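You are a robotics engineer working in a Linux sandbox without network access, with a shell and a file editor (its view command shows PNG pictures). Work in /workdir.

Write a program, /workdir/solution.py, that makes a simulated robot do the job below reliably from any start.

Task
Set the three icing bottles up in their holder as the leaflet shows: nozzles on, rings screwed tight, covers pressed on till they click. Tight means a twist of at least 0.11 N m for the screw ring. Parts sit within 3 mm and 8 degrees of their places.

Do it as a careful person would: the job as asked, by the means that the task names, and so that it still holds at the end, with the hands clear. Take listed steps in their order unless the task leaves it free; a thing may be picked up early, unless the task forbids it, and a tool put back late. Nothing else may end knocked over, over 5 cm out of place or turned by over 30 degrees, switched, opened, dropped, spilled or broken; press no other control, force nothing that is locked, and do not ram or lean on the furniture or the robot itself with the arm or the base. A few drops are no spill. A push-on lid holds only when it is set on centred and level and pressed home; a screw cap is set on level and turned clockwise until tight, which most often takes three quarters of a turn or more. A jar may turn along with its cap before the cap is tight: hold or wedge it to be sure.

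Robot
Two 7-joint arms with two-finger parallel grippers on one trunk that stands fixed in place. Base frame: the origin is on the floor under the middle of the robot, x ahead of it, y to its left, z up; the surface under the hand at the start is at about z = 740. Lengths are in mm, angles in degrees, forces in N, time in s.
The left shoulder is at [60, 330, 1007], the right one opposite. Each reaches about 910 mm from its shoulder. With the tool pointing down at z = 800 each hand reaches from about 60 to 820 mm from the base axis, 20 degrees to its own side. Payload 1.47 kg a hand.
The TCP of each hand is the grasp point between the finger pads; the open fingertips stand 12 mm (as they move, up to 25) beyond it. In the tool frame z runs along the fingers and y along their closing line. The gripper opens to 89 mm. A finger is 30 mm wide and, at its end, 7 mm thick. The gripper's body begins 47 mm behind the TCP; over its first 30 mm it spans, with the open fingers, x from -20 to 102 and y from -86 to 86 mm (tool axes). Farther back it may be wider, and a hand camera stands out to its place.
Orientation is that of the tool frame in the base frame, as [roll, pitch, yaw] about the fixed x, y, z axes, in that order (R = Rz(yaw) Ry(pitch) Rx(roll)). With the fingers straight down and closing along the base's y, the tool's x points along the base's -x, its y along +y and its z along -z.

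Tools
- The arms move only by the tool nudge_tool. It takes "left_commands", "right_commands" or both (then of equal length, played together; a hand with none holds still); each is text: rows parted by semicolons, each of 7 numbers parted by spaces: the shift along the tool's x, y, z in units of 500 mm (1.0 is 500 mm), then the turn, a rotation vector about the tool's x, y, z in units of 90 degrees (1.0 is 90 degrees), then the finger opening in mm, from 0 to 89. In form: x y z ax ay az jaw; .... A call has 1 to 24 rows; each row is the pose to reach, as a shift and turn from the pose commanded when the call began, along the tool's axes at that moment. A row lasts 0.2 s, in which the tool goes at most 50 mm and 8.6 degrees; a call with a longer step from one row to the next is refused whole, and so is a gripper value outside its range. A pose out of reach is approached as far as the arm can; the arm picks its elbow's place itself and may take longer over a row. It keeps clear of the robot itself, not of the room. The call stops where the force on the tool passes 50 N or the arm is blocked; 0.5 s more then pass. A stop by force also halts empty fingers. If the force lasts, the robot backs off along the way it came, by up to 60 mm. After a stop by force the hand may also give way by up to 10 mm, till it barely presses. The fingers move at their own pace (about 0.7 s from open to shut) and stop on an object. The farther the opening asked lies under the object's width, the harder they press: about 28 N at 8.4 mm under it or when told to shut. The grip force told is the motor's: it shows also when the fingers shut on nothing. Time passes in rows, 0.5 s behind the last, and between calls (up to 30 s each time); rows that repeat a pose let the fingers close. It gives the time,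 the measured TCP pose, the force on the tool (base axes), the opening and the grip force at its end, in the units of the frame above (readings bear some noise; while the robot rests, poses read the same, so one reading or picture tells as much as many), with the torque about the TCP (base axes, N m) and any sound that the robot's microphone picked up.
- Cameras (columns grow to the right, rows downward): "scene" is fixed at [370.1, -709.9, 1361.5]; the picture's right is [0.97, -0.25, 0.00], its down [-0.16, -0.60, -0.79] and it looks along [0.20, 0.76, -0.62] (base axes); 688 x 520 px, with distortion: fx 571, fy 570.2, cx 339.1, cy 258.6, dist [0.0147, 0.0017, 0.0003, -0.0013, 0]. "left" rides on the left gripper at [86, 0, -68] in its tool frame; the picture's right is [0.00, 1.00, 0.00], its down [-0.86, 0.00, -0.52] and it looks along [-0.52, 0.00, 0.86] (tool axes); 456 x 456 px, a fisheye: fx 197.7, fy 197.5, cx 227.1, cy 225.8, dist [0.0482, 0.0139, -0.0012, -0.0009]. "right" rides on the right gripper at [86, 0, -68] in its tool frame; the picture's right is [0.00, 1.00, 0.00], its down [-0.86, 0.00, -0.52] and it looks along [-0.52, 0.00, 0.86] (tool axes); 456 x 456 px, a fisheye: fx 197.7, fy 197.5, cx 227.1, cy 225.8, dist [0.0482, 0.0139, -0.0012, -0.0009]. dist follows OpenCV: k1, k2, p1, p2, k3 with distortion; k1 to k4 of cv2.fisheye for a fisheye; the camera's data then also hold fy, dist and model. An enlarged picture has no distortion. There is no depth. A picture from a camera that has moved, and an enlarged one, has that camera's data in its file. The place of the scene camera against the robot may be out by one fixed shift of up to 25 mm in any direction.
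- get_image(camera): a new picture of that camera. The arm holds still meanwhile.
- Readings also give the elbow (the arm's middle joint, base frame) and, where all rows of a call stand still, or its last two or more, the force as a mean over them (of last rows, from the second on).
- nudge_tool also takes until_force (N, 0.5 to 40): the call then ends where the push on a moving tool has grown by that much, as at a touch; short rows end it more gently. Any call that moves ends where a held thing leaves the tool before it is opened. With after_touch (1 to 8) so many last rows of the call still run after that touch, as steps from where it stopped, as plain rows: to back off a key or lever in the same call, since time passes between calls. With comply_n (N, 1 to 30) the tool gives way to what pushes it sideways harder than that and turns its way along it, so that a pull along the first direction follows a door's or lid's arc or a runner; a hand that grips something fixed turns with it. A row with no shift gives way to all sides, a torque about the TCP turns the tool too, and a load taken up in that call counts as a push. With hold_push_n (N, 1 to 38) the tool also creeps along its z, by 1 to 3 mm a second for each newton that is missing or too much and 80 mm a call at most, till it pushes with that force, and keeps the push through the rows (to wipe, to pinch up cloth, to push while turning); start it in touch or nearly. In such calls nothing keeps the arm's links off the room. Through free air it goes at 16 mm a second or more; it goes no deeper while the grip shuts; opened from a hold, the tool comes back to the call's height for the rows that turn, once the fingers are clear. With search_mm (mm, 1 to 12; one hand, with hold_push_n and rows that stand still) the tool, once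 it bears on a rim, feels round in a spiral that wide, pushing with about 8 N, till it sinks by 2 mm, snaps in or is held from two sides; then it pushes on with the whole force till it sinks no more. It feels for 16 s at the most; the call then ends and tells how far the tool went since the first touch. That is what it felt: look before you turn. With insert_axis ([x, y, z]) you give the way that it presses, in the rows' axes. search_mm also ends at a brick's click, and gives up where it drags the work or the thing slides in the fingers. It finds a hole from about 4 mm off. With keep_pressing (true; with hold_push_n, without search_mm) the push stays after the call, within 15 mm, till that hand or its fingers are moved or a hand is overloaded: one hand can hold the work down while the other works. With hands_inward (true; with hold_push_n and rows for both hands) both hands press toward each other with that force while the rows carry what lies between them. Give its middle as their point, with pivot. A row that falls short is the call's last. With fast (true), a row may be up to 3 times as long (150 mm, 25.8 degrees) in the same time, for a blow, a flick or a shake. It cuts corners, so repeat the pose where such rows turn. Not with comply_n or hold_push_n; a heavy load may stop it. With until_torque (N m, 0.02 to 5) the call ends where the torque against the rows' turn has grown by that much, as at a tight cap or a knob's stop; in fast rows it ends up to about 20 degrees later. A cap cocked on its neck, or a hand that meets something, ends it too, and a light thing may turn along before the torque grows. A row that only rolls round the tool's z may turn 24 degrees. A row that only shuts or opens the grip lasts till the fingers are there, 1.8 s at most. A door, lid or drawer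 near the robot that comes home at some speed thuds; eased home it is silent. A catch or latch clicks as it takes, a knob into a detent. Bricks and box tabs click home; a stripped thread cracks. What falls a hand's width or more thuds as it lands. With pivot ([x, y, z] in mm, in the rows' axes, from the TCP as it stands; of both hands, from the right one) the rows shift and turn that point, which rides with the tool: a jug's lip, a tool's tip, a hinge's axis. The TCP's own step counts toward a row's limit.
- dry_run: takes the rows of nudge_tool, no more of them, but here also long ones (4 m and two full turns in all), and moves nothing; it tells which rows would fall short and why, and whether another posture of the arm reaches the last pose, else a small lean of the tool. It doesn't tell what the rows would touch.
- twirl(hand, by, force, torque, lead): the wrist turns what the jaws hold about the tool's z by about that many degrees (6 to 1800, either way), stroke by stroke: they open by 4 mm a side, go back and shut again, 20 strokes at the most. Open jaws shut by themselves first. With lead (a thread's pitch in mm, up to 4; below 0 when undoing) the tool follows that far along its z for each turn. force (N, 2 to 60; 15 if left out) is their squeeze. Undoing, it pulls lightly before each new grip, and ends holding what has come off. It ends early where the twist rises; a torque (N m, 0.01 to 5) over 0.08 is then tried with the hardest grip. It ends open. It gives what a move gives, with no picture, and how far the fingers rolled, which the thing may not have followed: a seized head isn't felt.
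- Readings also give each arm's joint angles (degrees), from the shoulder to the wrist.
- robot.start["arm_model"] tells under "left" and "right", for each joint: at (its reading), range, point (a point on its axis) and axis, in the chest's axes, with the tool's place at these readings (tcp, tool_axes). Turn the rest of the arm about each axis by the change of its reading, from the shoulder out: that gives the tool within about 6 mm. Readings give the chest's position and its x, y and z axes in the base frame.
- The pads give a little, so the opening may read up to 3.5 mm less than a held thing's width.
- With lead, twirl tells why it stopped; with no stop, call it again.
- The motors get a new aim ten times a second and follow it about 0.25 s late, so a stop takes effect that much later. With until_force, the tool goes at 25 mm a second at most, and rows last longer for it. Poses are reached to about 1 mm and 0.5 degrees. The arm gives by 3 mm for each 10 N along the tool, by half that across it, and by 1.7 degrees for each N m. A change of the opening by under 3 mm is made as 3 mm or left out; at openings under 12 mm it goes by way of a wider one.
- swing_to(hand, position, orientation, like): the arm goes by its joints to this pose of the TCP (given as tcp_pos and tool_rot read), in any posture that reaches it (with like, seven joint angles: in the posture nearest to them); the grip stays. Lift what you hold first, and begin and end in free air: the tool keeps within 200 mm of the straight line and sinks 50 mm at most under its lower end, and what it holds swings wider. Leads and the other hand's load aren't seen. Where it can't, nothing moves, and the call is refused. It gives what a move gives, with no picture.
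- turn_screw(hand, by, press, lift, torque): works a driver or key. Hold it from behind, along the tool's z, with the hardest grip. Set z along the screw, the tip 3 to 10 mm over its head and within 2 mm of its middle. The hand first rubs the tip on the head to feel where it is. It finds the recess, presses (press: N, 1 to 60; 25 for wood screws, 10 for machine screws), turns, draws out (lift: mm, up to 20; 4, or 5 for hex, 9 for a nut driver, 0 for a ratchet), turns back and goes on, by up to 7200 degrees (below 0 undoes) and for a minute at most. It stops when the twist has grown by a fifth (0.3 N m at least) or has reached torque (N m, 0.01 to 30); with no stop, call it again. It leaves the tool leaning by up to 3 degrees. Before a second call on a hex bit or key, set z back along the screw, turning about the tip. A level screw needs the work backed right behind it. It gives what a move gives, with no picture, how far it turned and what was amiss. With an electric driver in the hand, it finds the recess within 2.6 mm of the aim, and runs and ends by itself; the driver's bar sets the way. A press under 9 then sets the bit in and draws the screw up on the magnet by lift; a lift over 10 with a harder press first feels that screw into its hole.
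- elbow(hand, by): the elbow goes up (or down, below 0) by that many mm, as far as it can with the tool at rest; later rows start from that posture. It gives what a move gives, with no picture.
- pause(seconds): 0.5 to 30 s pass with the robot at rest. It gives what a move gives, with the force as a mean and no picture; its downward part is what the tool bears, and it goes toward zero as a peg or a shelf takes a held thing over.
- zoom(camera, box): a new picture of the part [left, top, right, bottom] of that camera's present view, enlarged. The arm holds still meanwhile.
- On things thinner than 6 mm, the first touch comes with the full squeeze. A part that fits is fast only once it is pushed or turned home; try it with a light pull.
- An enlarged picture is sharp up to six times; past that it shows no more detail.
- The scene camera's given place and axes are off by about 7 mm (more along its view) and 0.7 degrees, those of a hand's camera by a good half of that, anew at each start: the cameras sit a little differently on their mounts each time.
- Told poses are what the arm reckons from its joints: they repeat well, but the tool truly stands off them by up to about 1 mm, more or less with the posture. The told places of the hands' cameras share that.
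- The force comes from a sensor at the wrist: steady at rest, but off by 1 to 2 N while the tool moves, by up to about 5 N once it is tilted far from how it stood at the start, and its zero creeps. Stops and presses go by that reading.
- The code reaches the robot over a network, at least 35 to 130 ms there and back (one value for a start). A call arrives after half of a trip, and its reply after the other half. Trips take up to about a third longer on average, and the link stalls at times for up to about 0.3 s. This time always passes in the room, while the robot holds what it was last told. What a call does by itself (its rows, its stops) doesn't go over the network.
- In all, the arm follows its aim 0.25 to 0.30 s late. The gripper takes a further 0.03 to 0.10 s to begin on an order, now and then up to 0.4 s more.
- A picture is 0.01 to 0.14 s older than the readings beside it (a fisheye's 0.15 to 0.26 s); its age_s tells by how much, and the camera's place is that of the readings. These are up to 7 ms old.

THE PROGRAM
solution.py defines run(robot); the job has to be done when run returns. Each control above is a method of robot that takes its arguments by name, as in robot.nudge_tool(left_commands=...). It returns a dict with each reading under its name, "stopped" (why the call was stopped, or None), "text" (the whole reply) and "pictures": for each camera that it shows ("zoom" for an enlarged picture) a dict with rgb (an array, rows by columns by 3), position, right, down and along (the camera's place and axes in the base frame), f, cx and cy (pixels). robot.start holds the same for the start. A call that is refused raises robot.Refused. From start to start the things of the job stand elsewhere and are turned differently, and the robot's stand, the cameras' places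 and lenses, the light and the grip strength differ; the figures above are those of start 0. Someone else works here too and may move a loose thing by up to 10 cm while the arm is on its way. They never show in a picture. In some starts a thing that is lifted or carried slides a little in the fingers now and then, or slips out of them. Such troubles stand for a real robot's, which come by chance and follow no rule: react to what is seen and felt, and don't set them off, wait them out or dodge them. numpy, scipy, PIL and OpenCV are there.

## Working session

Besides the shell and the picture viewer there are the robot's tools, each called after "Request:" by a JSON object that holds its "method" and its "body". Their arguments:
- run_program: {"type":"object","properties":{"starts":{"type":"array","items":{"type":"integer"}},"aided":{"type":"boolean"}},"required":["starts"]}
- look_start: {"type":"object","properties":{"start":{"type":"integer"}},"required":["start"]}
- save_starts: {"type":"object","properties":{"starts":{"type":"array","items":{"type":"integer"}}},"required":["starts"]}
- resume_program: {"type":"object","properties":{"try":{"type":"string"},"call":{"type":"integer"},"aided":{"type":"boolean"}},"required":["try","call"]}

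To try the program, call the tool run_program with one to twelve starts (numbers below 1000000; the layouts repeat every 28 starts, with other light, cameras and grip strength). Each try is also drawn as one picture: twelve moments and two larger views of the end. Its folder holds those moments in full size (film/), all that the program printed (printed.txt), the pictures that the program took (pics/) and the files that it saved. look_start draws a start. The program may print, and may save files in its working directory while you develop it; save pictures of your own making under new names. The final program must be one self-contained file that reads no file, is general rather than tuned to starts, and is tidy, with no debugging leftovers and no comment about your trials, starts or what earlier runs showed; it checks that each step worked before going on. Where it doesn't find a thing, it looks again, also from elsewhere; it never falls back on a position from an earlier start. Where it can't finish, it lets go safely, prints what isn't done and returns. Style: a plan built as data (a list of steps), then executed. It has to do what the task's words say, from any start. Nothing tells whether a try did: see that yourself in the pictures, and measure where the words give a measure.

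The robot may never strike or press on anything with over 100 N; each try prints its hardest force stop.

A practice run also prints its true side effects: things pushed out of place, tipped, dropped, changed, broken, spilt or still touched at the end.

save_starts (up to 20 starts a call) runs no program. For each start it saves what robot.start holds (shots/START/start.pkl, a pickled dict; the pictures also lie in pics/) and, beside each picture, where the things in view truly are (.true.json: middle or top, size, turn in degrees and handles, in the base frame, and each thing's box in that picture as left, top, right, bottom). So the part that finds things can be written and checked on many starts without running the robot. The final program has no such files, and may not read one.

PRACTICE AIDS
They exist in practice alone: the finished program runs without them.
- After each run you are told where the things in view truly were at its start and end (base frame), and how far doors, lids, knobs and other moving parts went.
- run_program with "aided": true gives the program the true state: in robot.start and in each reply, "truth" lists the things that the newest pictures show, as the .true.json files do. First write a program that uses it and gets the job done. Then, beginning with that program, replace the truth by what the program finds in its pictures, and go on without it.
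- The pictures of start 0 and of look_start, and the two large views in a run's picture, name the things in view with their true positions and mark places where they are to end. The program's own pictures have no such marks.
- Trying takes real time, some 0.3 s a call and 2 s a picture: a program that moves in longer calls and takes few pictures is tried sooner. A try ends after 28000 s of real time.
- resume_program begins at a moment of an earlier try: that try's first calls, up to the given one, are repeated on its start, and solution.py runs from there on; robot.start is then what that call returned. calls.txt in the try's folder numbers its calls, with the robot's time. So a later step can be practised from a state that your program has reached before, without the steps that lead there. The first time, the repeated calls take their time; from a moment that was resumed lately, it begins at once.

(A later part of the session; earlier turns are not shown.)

```bash
cd /workdir; cat dev/e3.py; cat runs/011_start0/log.txt | cut -c1-190 | tail -42; cat dev/e4.py | tail -32; tail -22 runs/012_start0/log.txt | cut -c1-200
```

```text
def run(robot):
    b=Bot(robot); T=truth(robot.start); h='right'
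    H=np.array(T['holder']['centre']); a=np.radians(T['holder']['yaw']); H=H+85*np.array([np.cos(a),np.sin(a),0])
    def at(z): return np.array([H[0],H[1],z])
    Rr=tool_R(90,-59)
    swing(b,'left',np.array([602,190,885.])-Rr@CAMP,Rr); b.show('left')
    swing(b,h,[400,-100,950],tool_R(0)); b.show(h)
    def grab(n,z,R):
        c=np.array(T[n]['centre']); c[2]=z
        b.move(h,[c[0],c[1],920],R,jaw=70,step=50,hold=0); b.move(h,c,R,hold=0);  b.move(h,jaw=0,hold=0); b.show(h,n+' shut'); b.move(h,[c[0],c[1],930],step=50,hold=0)
    R=tool_R(-90)
    grab('bottleG',812,tool_R(-45))
    b.move(h,at(870),R,hold=0); b.move(h,at(848),R); b.show(h,'above')
    zoom_at(b,h,at(772),45,'bottle_own')
    b.move(h,at(808),R,until_force=8,hold=0); b.show(h,'bottle in')
    b.move(h,jaw=70,hold=0); b.move(h,at(930),hold=0)
    grab('nozzleR',772,R)
    b.move(h,at(900),R,hold=0); b.move(h,at(886),R); b.show(h,'above')
    zoom_at(b,'left',at(860),36,'nozzle_side'); zoom_at(b,h,at(848),36,'nozzle_own')
    b.move(h,at(860),R,until_force=4,hold=0); b.show(h,'nozzle in')
    b.move(h,jaw=60,hold=0); b.move(h,at(930),hold=0); zoom_at(b,'left',at(850),36,'nozzle_on')
    grab('ringG',768,R)
    b.move(h,at(920),R,hold=0); b.move(h,at(905),R); b.show(h,'above')
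    zoom_at(b,'left',at(885),36,'ring_side'); zoom_at(b,h,at(865),45,'ring_own')
    b.move(h,at(900),tool_R(-90,-40)); b.show(h); zoom_at(b,'left',at(885)+[0,10,0],36,'ring_under')
    b.move(h,at(905),R); b.move(h,at(872),R); zoom_at(b,h,at(840),36,'ring_own2')
    b.move(h,at(845),R,until_force=4,hold=0); b.show(h,'ring on'); zoom_at(b,'left',at(840),36,'ring_on')
    print('call count marker')
    p,R=b.pose(h)
    for i in range(8):
        R=b.pose(h)[1]@Rot.from_euler('z',20,degrees=True).as_matrix()
        if i==0: pass
        b.move(h,None,b.pose(h)[1]@Rot.from_euler('z',-8 if i==0 else 8,degrees=True).as_matrix(),hold_push_n=4,hold=0); b.show(h,'turn')
stroke         t=85.0 p=[601.7, -116.6, 851.7] r=[-179.9, -0.3, -154.3] F=[-3.0, -1.9, 10.3] T=[0.0, 0.33, 0.02] w=38.0 gf=27.8 q=[36, 30, -18, 98, 11, 55, 169] stop=None
   truth [('holder', [583.0, -33.0, 755.0], -77.0, 0), ('nozzle', [603.0, -116.0, 856.0], -62.0, 0), ('bottle', [603.0, -116.0, 797.0], 98.0, 0), ('w ring', [603.0, -116.0, 841.0], 42.0, 0)]
open           t=86.5 p=[601.5, -116.8, 851.7] r=[-179.9, -0.3, -154.3] F=[0.5, -0.7, -0.2] T=[0.1, 0.07, 0.0] w=47.7 gf=0.0 q=[37, 30, -18, 98, 10, 54, 169] stop=None
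row 1 steps farther than a row can; nothing moved
back           t=89.8 p=[600.7, -116.1, 845.6] r=[-180.0, 0.2, 164.8] F=[0.2, -0.4, -0.1] T=[0.07, 0.02, -0.01] w=47.7 gf=0.1 q=[-10, 34, 37, 98, -25, 56, -128] stop=None
back2          t=90.7 p=[601.7, -116.7, 850.8] r=[180.0, 0.1, 164.5] F=[0.3, -0.4, -0.8] T=[0.05, 0.05, -0.01] w=47.7 gf=0.0 q=[-10, 34, 38, 98, -24, 57, -128] stop=None
stroke         t=95.7 p=[602.4, -116.2, 849.3] r=[179.9, 0.0, -155.2] F=[-2.2, -1.0, 10.2] T=[0.0, 0.28, 0.03] w=38.0 gf=27.1 q=[39, 30, -20, 98, 13, 54, 169] stop=None
   truth [('holder', [583.0, -33.0, 755.0], -77.0, 0), ('nozzle', [603.0, -116.0, 856.0], -62.0, 0), ('bottle', [603.0, -116.0, 797.0], 98.0, 0), ('w ring', [603.0, -116.0, 839.0], 83.0, 0)]
open           t=97.7 p=[602.2, -116.3, 849.3] r=[-180.0, -0.1, -155.2] F=[0.6, -0.4, 0.1] T=[0.06, 0.09, 0.0] w=48.1 gf=0.1 q=[39, 30, -20, 98, 12, 54, 169] stop=None
row 1 steps farther than a row can; nothing moved
back           t=101.0 p=[601.7, -116.7, 842.0] r=[-179.8, 0.1, 163.5] F=[0.2, -0.6, -0.4] T=[0.07, 0.03, 0.01] w=48.1 gf=0.1 q=[-8, 34, 35, 98, -24, 55, -127] stop=None
back2          t=101.9 p=[601.0, -115.9, 849.3] r=[-179.8, 0.1, 163.3] F=[0.9, -0.8, -0.1] T=[0.12, 0.13, 0.0] w=48.1 gf=0.0 q=[-8, 34, 36, 98, -23, 56, -127] stop=None
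stroke         t=106.9 p=[601.6, -116.1, 847.4] r=[-179.9, -0.2, -156.6] F=[-3.7, -2.4, 11.4] T=[-0.06, 0.27, 0.01] w=37.6 gf=27.7 q=[40, 31, -22, 98, 14, 54, 170] stop=None
   truth [('holder', [584.0, -33.0, 755.0], -77.0, 0), ('nozzle', [603.0, -116.0, 856.0], -63.0, 0), ('bottle', [603.0, -116.0, 797.0], 97.0, 0), ('w ring', [603.0, -116.0, 837.0], 123.0, 0)
open           t=108.5 p=[601.5, -116.1, 847.5] r=[-179.9, -0.2, -156.6] F=[0.5, -0.2, -0.3] T=[0.03, 0.08, 0.0] w=47.7 gf=0.1 q=[40, 31, -22, 98, 14, 54, 170] stop=None
row 1 steps farther than a row can; nothing moved
back           t=111.8 p=[601.8, -115.9, 840.5] r=[180.0, 0.2, 163.2] F=[0.5, -0.1, -0.4] T=[0.01, 0.08, 0.0] w=48.1 gf=0.1 q=[-7, 34, 34, 98, -23, 55, -127] stop=None
back2          t=112.6 p=[600.0, -115.7, 847.6] r=[-180.0, 0.2, 162.9] F=[0.5, -0.3, -0.2] T=[0.04, 0.07, 0.0] w=48.1 gf=0.0 q=[-7, 33, 35, 98, -22, 55, -127] stop=None
stroke         t=117.7 p=[601.7, -116.1, 846.8] r=[179.9, 0.0, -157.0] F=[-3.4, -2.1, 11.4] T=[0.05, 0.28, 0.07] w=37.6 gf=28.0 q=[41, 31, -23, 98, 14, 54, 169] stop=None
   truth [('holder', [584.0, -33.0, 755.0], -77.0, 0), ('nozzle', [604.0, -116.0, 856.0], 93.0, 0), ('bottle', [604.0, -115.0, 797.0], -107.0, 0), ('w ring', [604.0, -115.0, 836.0], 163.0, 0
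collar         t=124.3 p=[602.1, -115.2, 870.5] r=[-180.0, 0.1, 72.3] F=[1.1, -0.7, 0.0] T=[0.08, 0.14, 0.0] w=27.6 gf=27.7 q=[6, 28, 18, 97, -10, 57, -44] stop=None
pushed         t=125.9 p=[604.3, -115.0, 870.0] r=[179.5, -0.2, 72.3] F=[-5.1, -3.5, 19.4] T=[-0.02, 0.27, 0.02] w=27.6 gf=27.8 q=[7, 28, 18, 97, -10, 56, -44] stop=None
centred        t=127.0 p=[602.9, -115.9, 869.6] r=[179.1, -0.5, 72.3] F=[-1.1, -2.9, 17.3] T=[0.07, 0.07, 0.01] w=27.6 gf=27.4 q=[6, 28, 18, 98, -10, 55, -44] stop=None
centred        t=128.0 p=[602.5, -115.7, 869.6] r=[179.1, -0.5, 72.3] F=[0.0, -1.7, 18.5] T=[0.11, 0.05, 0.0] w=27.6 gf=27.5 q=[6, 28, 18, 98, -10, 55, -44] stop=None
turn20         t=128.9 p=[602.6, -115.5, 867.9] r=[179.2, -0.7, 67.5] F=[-0.1, -1.2, 18.1] T=[0.06, 0.07, 0.09] w=27.6 gf=27.4 q=[7, 28, 17, 98, -10, 55, -40] stop=None
turn20         t=129.7 p=[602.4, -115.1, 867.7] r=[179.4, -0.8, 62.6] F=[-0.6, -1.3, 19.0] T=[0.04, 0.13, 0.12] w=27.2 gf=28.0 q=[8, 28, 16, 98, -9, 55, -35] stop=None
turn20         t=130.5 p=[602.3, -115.2, 867.7] r=[179.6, -0.8, 57.5] F=[-1.2, -1.4, 19.2] T=[0.03, 0.1, 0.14] w=27.2 gf=27.5 q=[8, 28, 16, 98, -8, 55, -30] stop=None
turn20         t=131.4 p=[601.9, -115.3, 867.6] r=[179.7, -0.9, 52.8] F=[-1.9, -1.6, 20.8] T=[-0.02, 0.13, 0.12] w=27.2 gf=28.3 q=[9, 27, 15, 98, -8, 55, -26] stop=None
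turn20         t=132.2 p=[602.1, -115.2, 867.6] r=[179.7, -0.6, 47.6] F=[-3.0, -1.6, 19.8] T=[0.04, 0.18, 0.13] w=27.2 gf=27.7 q=[10, 28, 14, 98, -8, 55, -21] stop=None
turn20         t=133.1 p=[602.2, -115.2, 867.5] r=[179.6, -0.7, 42.8] F=[-2.7, -2.0, 21.7] T=[0.07, 0.31, 0.13] w=27.2 gf=27.5 q=[11, 27, 13, 98, -7, 55, -16] stop=None
   truth [('holder', [584.0, -33.0, 755.0], -77.0, 0), ('nozzle', [603.0, -115.0, 856.0], 72.0, 0), ('bottle', [603.0, -115.0, 797.0], -129.0, 0), ('w ring', [604.0, -115.0, 836.0], 139.0, 0
pushed         t=134.8 p=[602.8, -115.0, 867.6] r=[179.6, -0.9, 42.6] F=[-5.3, -4.4, 30.1] T=[0.13, 0.48, 0.04] w=27.2 gf=27.5 q=[11, 27, 13, 98, -7, 55, -16] stop=None
centred        t=135.8 p=[602.3, -115.3, 867.5] r=[179.5, -1.2, 42.6] F=[-2.8, -1.4, 29.1] T=[0.09, 0.34, 0.01] w=27.2 gf=28.0 q=[11, 27, 13, 98, -7, 54, -16] stop=None
centred        t=136.8 p=[602.3, -115.4, 867.5] r=[179.5, -1.3, 42.6] F=[-2.5, -0.3, 30.2] T=[0.11, 0.35, 0.01] w=27.2 gf=27.9 q=[11, 27, 13, 99, -7, 54, -16] stop=None
turn30         t=137.7 p=[602.3, -115.2, 867.5] r=[179.5, -1.2, 38.1] F=[-3.4, -1.7, 30.5] T=[0.09, 0.3, 0.15] w=27.2 gf=28.1 q=[11, 27, 12, 99, -7, 54, -12] stop=None
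turn30         t=138.5 p=[602.4, -115.4, 867.4] r=[179.8, -1.4, 32.7] F=[-2.4, -1.4, 29.6] T=[0.08, 0.24, 0.17] w=27.2 gf=27.7 q=[12, 27, 11, 99, -6, 54, -7] stop=None
turn30         t=139.4 p=[601.8, -115.2, 867.5] r=[179.7, -1.5, 28.0] F=[-1.7, -0.5, 28.9] T=[0.05, 0.23, 0.18] w=27.2 gf=28.1 q=[13, 27, 10, 99, -6, 53, -3] stop=None
turn30         t=140.2 p=[602.1, -115.1, 867.5] r=[179.9, -1.2, 23.0] F=[-3.7, -1.3, 30.3] T=[0.04, 0.21, 0.18] w=27.2 gf=27.9 q=[14, 27, 9, 98, -5, 54, 2] stop=None
turn30         t=141.0 p=[602.2, -115.3, 867.5] r=[179.9, -1.5, 17.9] F=[-2.8, -1.2, 29.4] T=[-0.02, 0.26, 0.18] w=27.2 gf=27.6 q=[14, 27, 8, 99, -5, 53, 7] stop=None
turn30         t=141.9 p=[602.3, -115.4, 867.5] r=[-179.8, -1.4, 12.8] F=[-2.1, -1.5, 29.2] T=[-0.09, 0.14, 0.19] w=27.2 gf=28.1 q=[15, 27, 8, 99, -4, 54, 12] stop=None
   truth [('holder', [584.0, -33.0, 755.0], -77.0, 0), ('nozzle', [603.0, -115.0, 856.0], 50.0, 0), ('bottle', [604.0, -115.0, 797.0], -150.0, 0), ('w ring', [604.0, -115.0, 836.0], 110.0, 0
rel            t=143.1 p=[601.4, -116.0, 867.6] r=[-179.7, -1.2, 12.5] F=[2.7, 1.5, 14.7] T=[0.04, -0.01, 0.02] w=27.2 gf=27.8 q=[15, 26, 8, 99, -4, 54, 12] stop=None
def run(robot):
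    b=Bot(robot); h='right'; b.jaw[h]=60
    S=pickle.load(open('/workdir/shots/0/start.pkl','rb')) if 0 else None
    b.arm={k:Arm(AM[k],np.array([0,0,1007.]),np.eye(3)) for k in SH}
    def tr():
        r=robot.get_image(camera='scene'); print('   truth',[(t['name'][-6:],t['centre'],t['yaw'],t['tilt']) for t in r['truth'] if abs(t['centre'][0]-602)+abs(t['centre'][1]+116)<30 or 'holder' in t['name']])
    c=np.array([456,-135,756.]); R=tool_R(103)
    b.move(h,[520,-135,960]); b.move(h,[456,-135,860],R,jaw=60); b.move(h,c+[0,0,50],R); zoom_at(b,h,c,40,'cover_pre'); b.show(h)
    b.move(h,c+[0,0,12],R); b.move(h,jaw=0,hold=0); b.show(h,'shut'); b.move(h,[456,-135,900]); zoom_at(b,h,b.pose(h)[0]+[0,0,-12],40,'cover_own')
    p,R=b.pose(h); ax=np.array([np.cos(np.radians(103))*np.sin(np.radians(96)),np.sin(np.radians(103))*np.sin(np.radians(96)),np.cos(np.radians(96))])
    cin=np.array([0,0,12.]); Rp=tool_R(13,96)
    def at(z): return np.array([602.5,-115.5,z+21])-Rp@cin
    swing(b,h,at(900)+[-40,0,20],Rp); b.show(h,'swung')
    b.move(h,at(882),Rp); b.show(h); zoom_at(b,'left',[602,-116,880],45,'cover_side'); zoom_at(b,h,[602,-116,875],50,'cover_own2')
    b.move(h,at(858),Rp); b.show(h); zoom_at(b,'left',[602,-116,860],36,'cover_side2'); zoom_at(b,h,[602,-116,855],36,'cover_own3')
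    for f in (3,6,6,6,6):
        r=b.move(h,b.pose(h)[0]-[0,0,14],Rp,until_force=f,hold=0,step=4); b.show(h,f'press{f}'); extra(r); print(r['stopped']); tr()
        if f>3:
            f=0
    for f in (12,18,24):
        r=b.move(h,b.pose(h)[0]-[0,0,14],Rp,until_force=f,hold=0,step=2); b.show(h,f'press{f}'); extra(r); print(r['stopped']); tr()
    zoom_at(b,'left',[602,-116,860],36,'cover_side3'); zoom_at(b,h,[602,-116,855],36,'cover_own4')
    b.move(h,jaw=55,hold=0); b.move(h,b.pose(h)[0]-Rp[:,2]*60)
press6         t=167.3 p=[590.9, -118.0, 867.7] r=[1.2, -83.9, -168.4] F=[0.6, -1.0, 0.1] T=[-0.03, 0.01, 0.17] w=33.2 gf=27.7 q=[-90, -100, 119, 133, 42, -64, 72] stop=stopped in row 3 (right hand): 
stopped in row 3 (right hand): the force on the tool changed by as much as was asked; the commanded pose now lies on the row's line, as far along as the tool got
   truth [('holder', [584.0, -33.0, 755.0], -77.0, 0), ('nozzle', [602.0, -116.0, 856.0], 47.0, 0), ('bottle', [603.0, -116.0, 797.0], -153.0, 0), ('w ring', [603.0, -116.0, 836.0], 106.0, 0), (' cove
press6         t=168.9 p=[591.4, -118.2, 863.2] r=[-1.3, -84.2, -165.4] F=[0.4, -1.3, 1.2] T=[0.0, -0.04, 0.18] w=33.2 gf=27.9 q=[-90, -100, 119, 133, 41, -64, 72] stop=stopped in row 4 (right hand): 
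stopped in row 4 (right hand): the force on the tool changed by as much as was asked; the commanded pose now lies on the row's line, as far along as the tool got
   truth [('holder', [584.0, -33.0, 755.0], -77.0, 0), ('nozzle', [602.0, -115.0, 856.0], 47.0, 0), ('bottle', [602.0, -116.0, 797.0], -153.0, 0), ('w ring', [602.0, -116.0, 837.0], 106.0, 0), (' cove
press6         t=170.2 p=[591.6, -118.3, 863.1] r=[-2.1, -83.7, -164.7] F=[0.5, -1.3, 1.0] T=[-0.02, -0.04, 0.18] w=33.2 gf=27.4 q=[-90, -100, 120, 132, 42, -64, 72] stop=stopped in row 3 (right hand)
stopped in row 3 (right hand): the force on the tool changed by as much as was asked; the commanded pose now lies on the row's line, as far along as the tool got
   truth [('holder', [584.0, -33.0, 755.0], -77.0, 0), ('nozzle', [602.0, -116.0, 856.0], 47.0, 0), ('bottle', [603.0, -116.0, 797.0], -153.0, 0), ('w ring', [603.0, -116.0, 837.0], 106.0, 0), (' cove
press6         t=171.6 p=[591.6, -118.1, 863.1] r=[-0.6, -83.7, -166.2] F=[0.9, -1.3, 1.9] T=[-0.02, -0.02, 0.18] w=33.2 gf=28.1 q=[-90, -100, 119, 132, 42, -64, 72] stop=stopped in row 3 (right hand)
stopped in row 3 (right hand): the force on the tool changed by as much as was asked; the commanded pose now lies on the row's line, as far along as the tool got
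   truth [('holder', [584.0, -33.0, 755.0], -77.0, 0), ('nozzle', [602.0, -115.0, 856.0], 47.0, 0), ('bottle', [603.0, -116.0, 797.0], -153.0, 0), ('w ring', [602.0, -116.0, 837.0], 106.0, 0), (' cove
press12        t=173.5 p=[591.4, -117.7, 863.2] r=[1.8, -83.8, -169.0] F=[0.8, -1.2, 2.1] T=[-0.01, -0.01, 0.15] w=33.2 gf=28.0 q=[-90, -100, 120, 132, 42, -64, 71] stop=stopped in row 6 (right hand):
stopped in row 6 (right hand): the force on the tool changed by as much as was asked; the commanded pose now lies on the row's line, as far along as the tool got
   truth [('holder', [584.0, -33.0, 755.0], -77.0, 0), ('nozzle', [602.0, -115.0, 856.0], 47.0, 0), ('bottle', [602.0, -116.0, 797.0], -153.0, 0), ('w ring', [602.0, -115.0, 837.0], 106.0, 0), (' cove
press18        t=175.7 p=[591.3, -118.0, 861.0] r=[-0.9, -82.9, -166.4] F=[1.0, -2.3, 19.6] T=[0.01, -0.22, 0.14] w=33.2 gf=28.0 q=[-90, -101, 120, 131, 44, -63, 71] stop=None
   >> [('heard', 'snap')]
None
   truth [('holder', [584.0, -33.0, 755.0], -77.0, 0), ('nozzle', [602.0, -115.0, 856.0], 47.0, 0), ('bottle', [602.0, -115.0, 797.0], -153.0, 0), ('w ring', [602.0, -115.0, 836.0], 106.0, 0), (' cove
press24        t=177.8 p=[592.0, -118.0, 857.8] r=[-1.1, -83.0, -165.7] F=[-0.1, -2.4, 35.8] T=[-0.07, -0.32, 0.06] w=33.2 gf=27.9 q=[-92, -99, 121, 130, 44, -66, 68] stop=None
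None
   truth [('holder', [584.0, -33.0, 755.0], -77.0, 0), ('nozzle', [602.0, -115.0, 856.0], 47.0, 0), ('bottle', [603.0, -115.0, 797.0], -153.0, 0), ('w ring', [603.0, -115.0, 836.0], 106.0, 0), (' cove
```

```bash
cd /workdir && ls -la . src dev runs && cat src/a_head.py src/b_shapes.py
```

```text
.:
total 52
drwxr-xr-x  8 agent agent  4096 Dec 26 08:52 .
drwxr-xr-x 22 root  root   4096 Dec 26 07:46 ..
drwxr-xr-x  2 agent agent  4096 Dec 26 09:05 dev
-rw-r--r--  1 agent agent   208 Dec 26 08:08 log.txt
drwxr-xr-x  2 agent agent  4096 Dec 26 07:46 pics
drwxr-xr-x 24 agent agent  4096 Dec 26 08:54 runs
drwxr-xr-x 30 agent agent  4096 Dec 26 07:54 shots
-rw-r--r--  1 agent agent 11264 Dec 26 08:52 solution.py
drwxr-xr-x  2 agent agent  4096 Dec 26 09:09 src
drwxr-xr-x  3 agent agent  4096 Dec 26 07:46 start0

dev:
total 64
drwxr-xr-x 2 agent agent 4096 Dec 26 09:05 .
drwxr-xr-x 8 agent agent 4096 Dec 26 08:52 ..
-rw-r--r-- 1 agent agent 1451 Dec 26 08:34 am.py
-rw-r--r-- 1 agent agent 6241 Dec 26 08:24 base.py
-rw-r--r-- 1 agent agent  849 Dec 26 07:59 e1.py
-rw-r--r-- 1 agent agent 1750 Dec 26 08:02 e2.py
-rw-r--r-- 1 agent agent 2005 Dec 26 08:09 e3.py
-rw-r--r-- 1 agent agent 1834 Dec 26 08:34 e4.py
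-rw-r--r-- 1 agent agent 1328 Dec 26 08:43 e5.py
-rw-r--r-- 1 agent agent 1423 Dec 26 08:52 e6.py
-rw-r--r-- 1 agent agent 1045 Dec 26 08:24 grid.py
-rw-r--r-- 1 agent agent  547 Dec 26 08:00 mont.py
-rw-r--r-- 1 agent agent 2701 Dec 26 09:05 rimstat.py
-rw-r--r-- 1 agent agent  571 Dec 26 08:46 tiles.py
-rw-r--r-- 1 agent agent 2500 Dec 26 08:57 vt.py

runs:
total 96
drwxr-xr-x 24 agent agent 4096 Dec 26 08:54 .
drwxr-xr-x  8 agent agent 4096 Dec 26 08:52 ..
drwxr-xr-x  4 agent agent 4096 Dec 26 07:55 003_start1
drwxr-xr-x  4 agent agent 4096 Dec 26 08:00 004_start1
drwxr-xr-x  4 agent agent 4096 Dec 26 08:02 005_start0
drwxr-xr-x  4 agent agent 4096 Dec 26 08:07 006_start0
drwxr-xr-x  4 agent agent 4096 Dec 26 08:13 007_start0
drwxr-xr-x  4 agent agent 4096 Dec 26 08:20 008_start0
drwxr-xr-x  4 agent agent 4096 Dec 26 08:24 009_start0
drwxr-xr-x  4 agent agent 4096 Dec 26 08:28 010_start0
drwxr-xr-x  4 agent agent 4096 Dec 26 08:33 011_start0
drwxr-xr-x  4 agent agent 4096 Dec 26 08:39 012_start0
drwxr-xr-x  4 agent agent 4096 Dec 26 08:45 013_start28
drwxr-xr-x  4 agent agent 4096 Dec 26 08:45 013_start29
drwxr-xr-x  4 agent agent 4096 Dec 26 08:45 013_start30
drwxr-xr-x  4 agent agent 4096 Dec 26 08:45 013_start31
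drwxr-xr-x  4 agent agent 4096 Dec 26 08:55 014_start33
drwxr-xr-x  4 agent agent 4096 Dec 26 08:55 014_start35
drwxr-xr-x  4 agent agent 4096 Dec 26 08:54 014_start37
drwxr-xr-x  4 agent agent 4096 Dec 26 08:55 014_start40
drwxr-xr-x  4 agent agent 4096 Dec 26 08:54 014_start43
drwxr-xr-x  4 agent agent 4096 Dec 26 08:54 014_start47
drwxr-xr-x  4 agent agent 4096 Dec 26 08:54 014_start49
drwxr-xr-x  4 agent agent 4096 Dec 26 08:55 014_start54

src:
total 60
drwxr-xr-x 2 agent agent  4096 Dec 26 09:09 .
drwxr-xr-x 8 agent agent  4096 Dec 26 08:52 ..
-rw-r--r-- 1 agent agent  2510 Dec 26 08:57 a_head.py
-rw-r--r-- 1 agent agent  9014 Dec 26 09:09 b_shapes.py
-rw-r--r-- 1 agent agent 15381 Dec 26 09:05 c_vision.py
-rw-r--r-- 1 agent agent  3336 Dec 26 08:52 d_arm.py
-rw-r--r-- 1 agent agent 12014 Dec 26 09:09 d_plan.py
-rw-r--r-- 1 agent agent  4037 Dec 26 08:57 e_rig.py
"""Sets three icing bottles up in their holder: bottles, nozzles, screw rings, covers.

Things are found by fitting their outlines to pictures of the hand cameras. Lengths are in mm,
angles in degrees, forces in N. A pose is a 4 x 4 matrix in the base frame; a round part has its
origin in the middle of its base and its z along its axis.
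"""
from dataclasses import dataclass, field
from functools import cached_property
from itertools import product

import cv2
import numpy as np
from scipy import ndimage
from scipy.spatial import ConvexHull
from scipy.spatial.transform import Rotation

HANDS = ("left", "right")
COLOURS = ("red", "blue", "green")
NOZZLE_OF = {"red": "round", "blue": "star", "green": "grass"}
TABLE = 740.0
AREA = np.array([[240.0, -440.0], [880.0, 460.0]])
UP = np.array([0.0, 0.0, 1.0])


class Trouble(Exception):
    """An attempt at a step has gone wrong."""


# ---------------------------------------------------------------- poses

def pose_of(position=(0, 0, 0), axes=np.eye(3)):
    pose = np.eye(4)
    pose[:3, :3], pose[:3, 3] = axes, position
    return pose


def turn(x=0.0, y=0.0, z=0.0):
    """The pose turned by this rotation vector."""
    return pose_of(axes=Rotation.from_rotvec([x, y, z], degrees=True).as_matrix())


def shifted(pose, shift):
    return pose_of(pose[:3, 3] + shift, pose[:3, :3])


def turned(pose, rotvec, centre):
    """The pose turned about a point by a rotation vector of the base frame."""
    return pose_of(centre) @ turn(*rotvec) @ pose_of(-np.asarray(centre)) @ pose


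def tool_pose(position, heading, lean=0.0):
    """Fingers down and camera towards the heading; a lean tips the fingers that way too."""
    return pose_of(position) @ turn(z=heading) @ turn(y=-lean) @ turn(x=180)


def place(pose, points):
    """Points given in the frame of the pose, in the frame outside."""
    return np.asarray(points) @ pose[:3, :3].T + pose[:3, 3]


def local(pose, points):
    """Points of the frame outside, in the frame of the pose."""
    return (np.asarray(points) - pose[:3, 3]) @ pose[:3, :3]


def rotvec_between(start, end):
    return Rotation.from_matrix(end[:3, :3] @ start[:3, :3].T).as_rotvec(degrees=True)


def length(vectors):
    return np.linalg.norm(vectors, axis=-1)


def unit(vectors):
    return vectors / np.maximum(length(vectors), 1e-9)[..., None]


def tilt_of(pose):
    return np.degrees(np.arccos(np.clip(pose[2, 2], -1, 1)))


def heading_of(vector):
    return np.degrees(np.arctan2(vector[1], vector[0]))


# ---------------------------------------------------------------- shapes

def along_path(corners, spacing):
    """Evenly spread points on a polyline, with its direction there."""
    points, directions = [], []
    for a, b in zip(corners[:-1], corners[1:]):
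        count = max(1, round(length(b - a) / spacing))
        points += [a + (b - a) * (i + 0.5) / count for i in range(count)]
        directions += [(b - a) / count] * count
    return np.array(points), np.array(directions)


def circle(radius, height, spacing, centre=(0.0, 0.0)):
    angles = np.linspace(0, 2 * np.pi, max(8, round(2 * np.pi * radius / spacing)) + 1)
    corners = np.column_stack([centre[0] + radius * np.cos(angles), centre[1] + radius * np.sin(angles),
                               np.full(len(angles), height)])
    return corners[:-1], np.cross(UP, corners[:-1] - (*centre, height)) * angles[1]


def revolve(profile, angles):
    """The points of a profile of (radius, height), turned about z by the angles (radians)."""
    return np.column_stack([profile[:, 0] * np.cos(angles), profile[:, 0] * np.sin(angles), profile[:, 1]])


class Round:
    """A solid of revolution, from profiles of (radius, height).

    rims are the circles that show as edges, paint is the stretch of heights that bears its colour,
    rests are the ways it can lie on a table, as (tilt, height of its origin).
    """

    def __init__(self, outside, bore, rims, paint, rests):
        self.outside, self.bore = np.array(outside, float), np.array(bore, float)
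        self.paint, self.rests = paint, rests
        self.radius, self.height = self.outside.max(0)
        self.middle = np.array([0, 0, self.height / 2])
        self.size = np.hypot(self.radius, self.height / 2)
        wall, slope = along_path(self.outside, 2.5)
        self.wall, self.slope = wall[slope[:, 1] > 0.1], slope[slope[:, 1] > 0.1]
        self.rims = [np.vstack(v) for v in zip(*(circle(r, h, 3.0) for r, h in rims))]

    def radius_at(self, heights):
        return np.interp(heights, self.outside[:, 1], self.outside[:, 0], -1, -1)

    def contains(self, points):
        radius, height = length(points[..., :2]), points[..., 2]
        bore = np.interp(height, self.bore[:, 1], self.bore[:, 0], -1, -1)
        return (radius < self.radius_at(height) - 0.3) & (radius > bore + 0.3)

    def distance(self, points):
        """About how far the points lie outside."""
        height = np.clip(points[..., 2], 0.01, self.height - 0.01)
        widest = np.maximum.accumulate(self.outside[::-1, 0])[::-1]
        out = length(points[..., :2]) - np.interp(height, self.outside[:, 1], widest)
        return outside_by(np.stack([out, np.abs(points[..., 2] - self.height / 2) - self.height / 2], -1))

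    def edges(self, eye):
        """Points and steps of the outline and the rims, for an eye at this place."""
        radius, height = self.wall.T
        cosine = (radius + self.slope[:, 0] / self.slope[:, 1] * (eye[2] - height)) / length(eye[:2])
        grazed = np.abs(cosine) < 1
        points, steps = [self.rims[0]], [self.rims[1]]
        for side in (-1, 1):
            angles = np.arctan2(eye[1], eye[0]) + side * np.arccos(cosine[grazed])
            points.append(revolve(self.wall[grazed], angles))
            steps.append(revolve(self.slope[grazed], angles))
        return np.vstack(points), np.vstack(steps)

    def painted(self, eye):
        """Points of the coloured surface on the side of the eye."""
        wall = self.wall[(self.wall[:, 1] > self.paint[0]) & (self.wall[:, 1] < self.paint[1])] - (1.0, 0)
        return np.vstack([revolve(wall, np.arctan2(eye[1], eye[0]) + a) for a in (-0.8, -0.3, 0.3, 0.8)])


class Holder:
    """The block with three holes and a colour tag beside each; its origin is on the table."""

    half = np.array([127.5, 42.5, 15.0])
    middle = np.array([0.0, 0.0, 15.0])
    size = length(half)
    holes = {"red": np.array([-85.0, 0, 6]), "blue": np.array([0.0, 0, 6]), "green": np.array([85.0, 0, 6])}
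    tag = np.array([0.0, -33.5, 24.0])

    def __init__(self):
        square = np.array([[-1, -1, 0], [1, -1, 0], [1, 1, 0], [-1, 1, 0], [-1, -1, 0]], float)
        lines = [along_path(square * self.half + (0, 0, height), 7.0) for height in (0.8, 29.3)]
        for hole in self.holes.values():
            lines.append(along_path(square * (18, 5.5, 0) + hole + self.tag, 5.0))
            lines.append(circle(22.8, 29.4, 5.0, hole[:2]))
        self.lines = [np.vstack(v) for v in zip(*lines)]

    def contains(self, points):
        from_hole = np.hypot((points[..., 0] + 42.5) % 85 - 42.5, points[..., 1])
        return (self.distance(points) < -0.3) & ((from_hole > 23.1) | (points[..., 2] < 5.5))

    def distance(self, points):
        return outside_by(np.abs(points - self.middle) - self.half)

    def edges(self, eye):
        return self.lines


def outside_by(excess):
    """The signed distance from a box, given how far each coordinate exceeds it."""
    return length(np.maximum(excess, 0)) + np.minimum(excess.max(-1), 0)


def nozzle_shape(tip, rims, lying):
    return Round(outside=[(13, 0), (13, 1.2), (10.75, 1.2), (10.75, 12), tip], bore=[(9.7, 0), (8, 8)],
                 rims=[(13, 0.5), (9.7, 0), *rims], paint=(3, 26), rests=[(0, 0), (lying, 12.7)])


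SHAPES = {
    "holder": Holder(),
    "bottle": Round(outside=[(19.5, 0), (21.8, 2.5), (21.9, 68), (15.7, 74.3), (13.5, 74.3), (13.5, 91.3),
                             (8, 92), (8, 97), (5.7, 102)],
                    bore=[(0, -2), (0, -1)],
                    rims=[(19.5, 0), (21.8, 2.5), (21.8, 64), (22, 68), (15.7, 74.3), (13.4, 91.3), (4.4, 102.2)],
                    paint=(28, 60), rests=[(0, 0), (90, 22)]),
    "round": nozzle_shape((2.6, 36), [(10.75, 1.5), (1.8, 36)], 104),
    "star": nozzle_shape((4.6, 37), [(10.75, 1.5)], 103),
    "grass": nozzle_shape((6.7, 32.5), [(6.7, 32.5)], 101),
    "ring": Round(outside=[(18.9, 0), (18.9, 19), (13.6, 19), (13.6, 24.2), (12.8, 25)],
                  bore=[(14.4, 0), (14.4, 16), (11.5, 16), (11.5, 25)],
                  rims=[(18.9, 0.4), (18.8, 19), (13.6, 24.2), (11.5, 25), (14.6, 0.4), (11.6, 16)],
                  paint=(2, 18), rests=[(0, 0), (90, 19), (180, 25)]),
    "cover": Round(outside=[(16.4, 0), (16.8, 9), (13.9, 40.3), (11.8, 42)],
                   bore=[(14.8, 0), (13.7, 7), (11, 39)],
                   rims=[(16.4, 0), (14.8, 0), (13.9, 40.3), (11.8, 42)],
                   paint=(3, 38), rests=[(96, 17.6), (0, 0), (180, 42)]),
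}
OPEN = 89.0


@dataclass(eq=False)
class Part:
    """A thing of the job. colour tells the bottle that it belongs to, tint how it looks."""

    kind: str
    colour: str
    tint: str
    pose: np.ndarray = None
    mounted: bool = False

    @property
    def shape(self):
        return SHAPES[self.kind]

    @property
    def middle(self):
        return place(self.pose, self.shape.middle)

    def __str__(self):
        return f"{self.kind} nozzle" if self.kind in NOZZLE_OF.values() else f"{self.colour} {self.kind}"


def resting_pose(shape, rest, middle, heading):
    """The pose of a shape that lies on the table with its middle over a point."""
    pose = turn(z=heading) @ turn(y=rest[0])
    return shifted(pose, (*(middle[:2] - place(pose, shape.middle)[:2]), TABLE + rest[1]))


def fingertip(width):
    """How far the fingertips stand beyond the TCP at this opening."""
    return np.interp(width, (0, 21, 44, 66, OPEN), (25, 24.5, 23, 19, 12))


def hand_solids(width):
    """The hand as convex solids in the tool frame, each from two rectangles (x, x, y, y, z)."""
    tip, pad, knuckle = fingertip(width), width / 2, 54 + 0.3 * width
    finger = [((-15, 15, pad, pad + 7, tip), (-15, 15, pad, pad + 13, tip - 9)),
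              ((-15, 15, pad, pad + 13, tip - 9), (-15, 15, pad, pad + 14, tip - 40)),
              ((-14, 14, pad + 3, pad + 22, tip - 36), (-20, 20, 8, knuckle, -60))]
    mirrored = [tuple((a, b, -d, -c, z) for a, b, c, d, z in ends) for ends in finger]
    body = [((-25, 25, -45, 45, -47), (-30, 30, -52, 52, -85))]
    behind = [((-30, 30, -52, 52, -85), (-38, 38, -52, 52, -150)),
              ((-58, -35, -16, 16, -77), (-58, -35, -16, 16, -122)),
              ((72, 102, -16, 16, -60), (30, 102, -16, 16, -100))]
    return [np.array([[(x, y, z) for x, y in product((a, b), (c, d))] for a, b, c, d, z in ends], float)
            for ends in finger + mirrored + body + behind]


def hand_points(width):
    """Points spread through the hand, and which of them belong to the fingertips."""
    clouds = []
    for index, solid in enumerate(hand_solids(width)):
        counts = 2 + (np.ptp(solid.reshape(-1, 3), axis=0) / (12 if index < 6 else 26)).astype(int)
        shares = [np.linspace((1, 0), (0, 1), count) for count in counts]
        clouds.append(np.einsum("ia,jb,kc,cabd->ijkd", *shares, solid.reshape(2, 2, 2, 3)).reshape(-1, 3))
    points = np.vstack(clouds)
    return points, points[:, 2] > fingertip(width) - 30
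```

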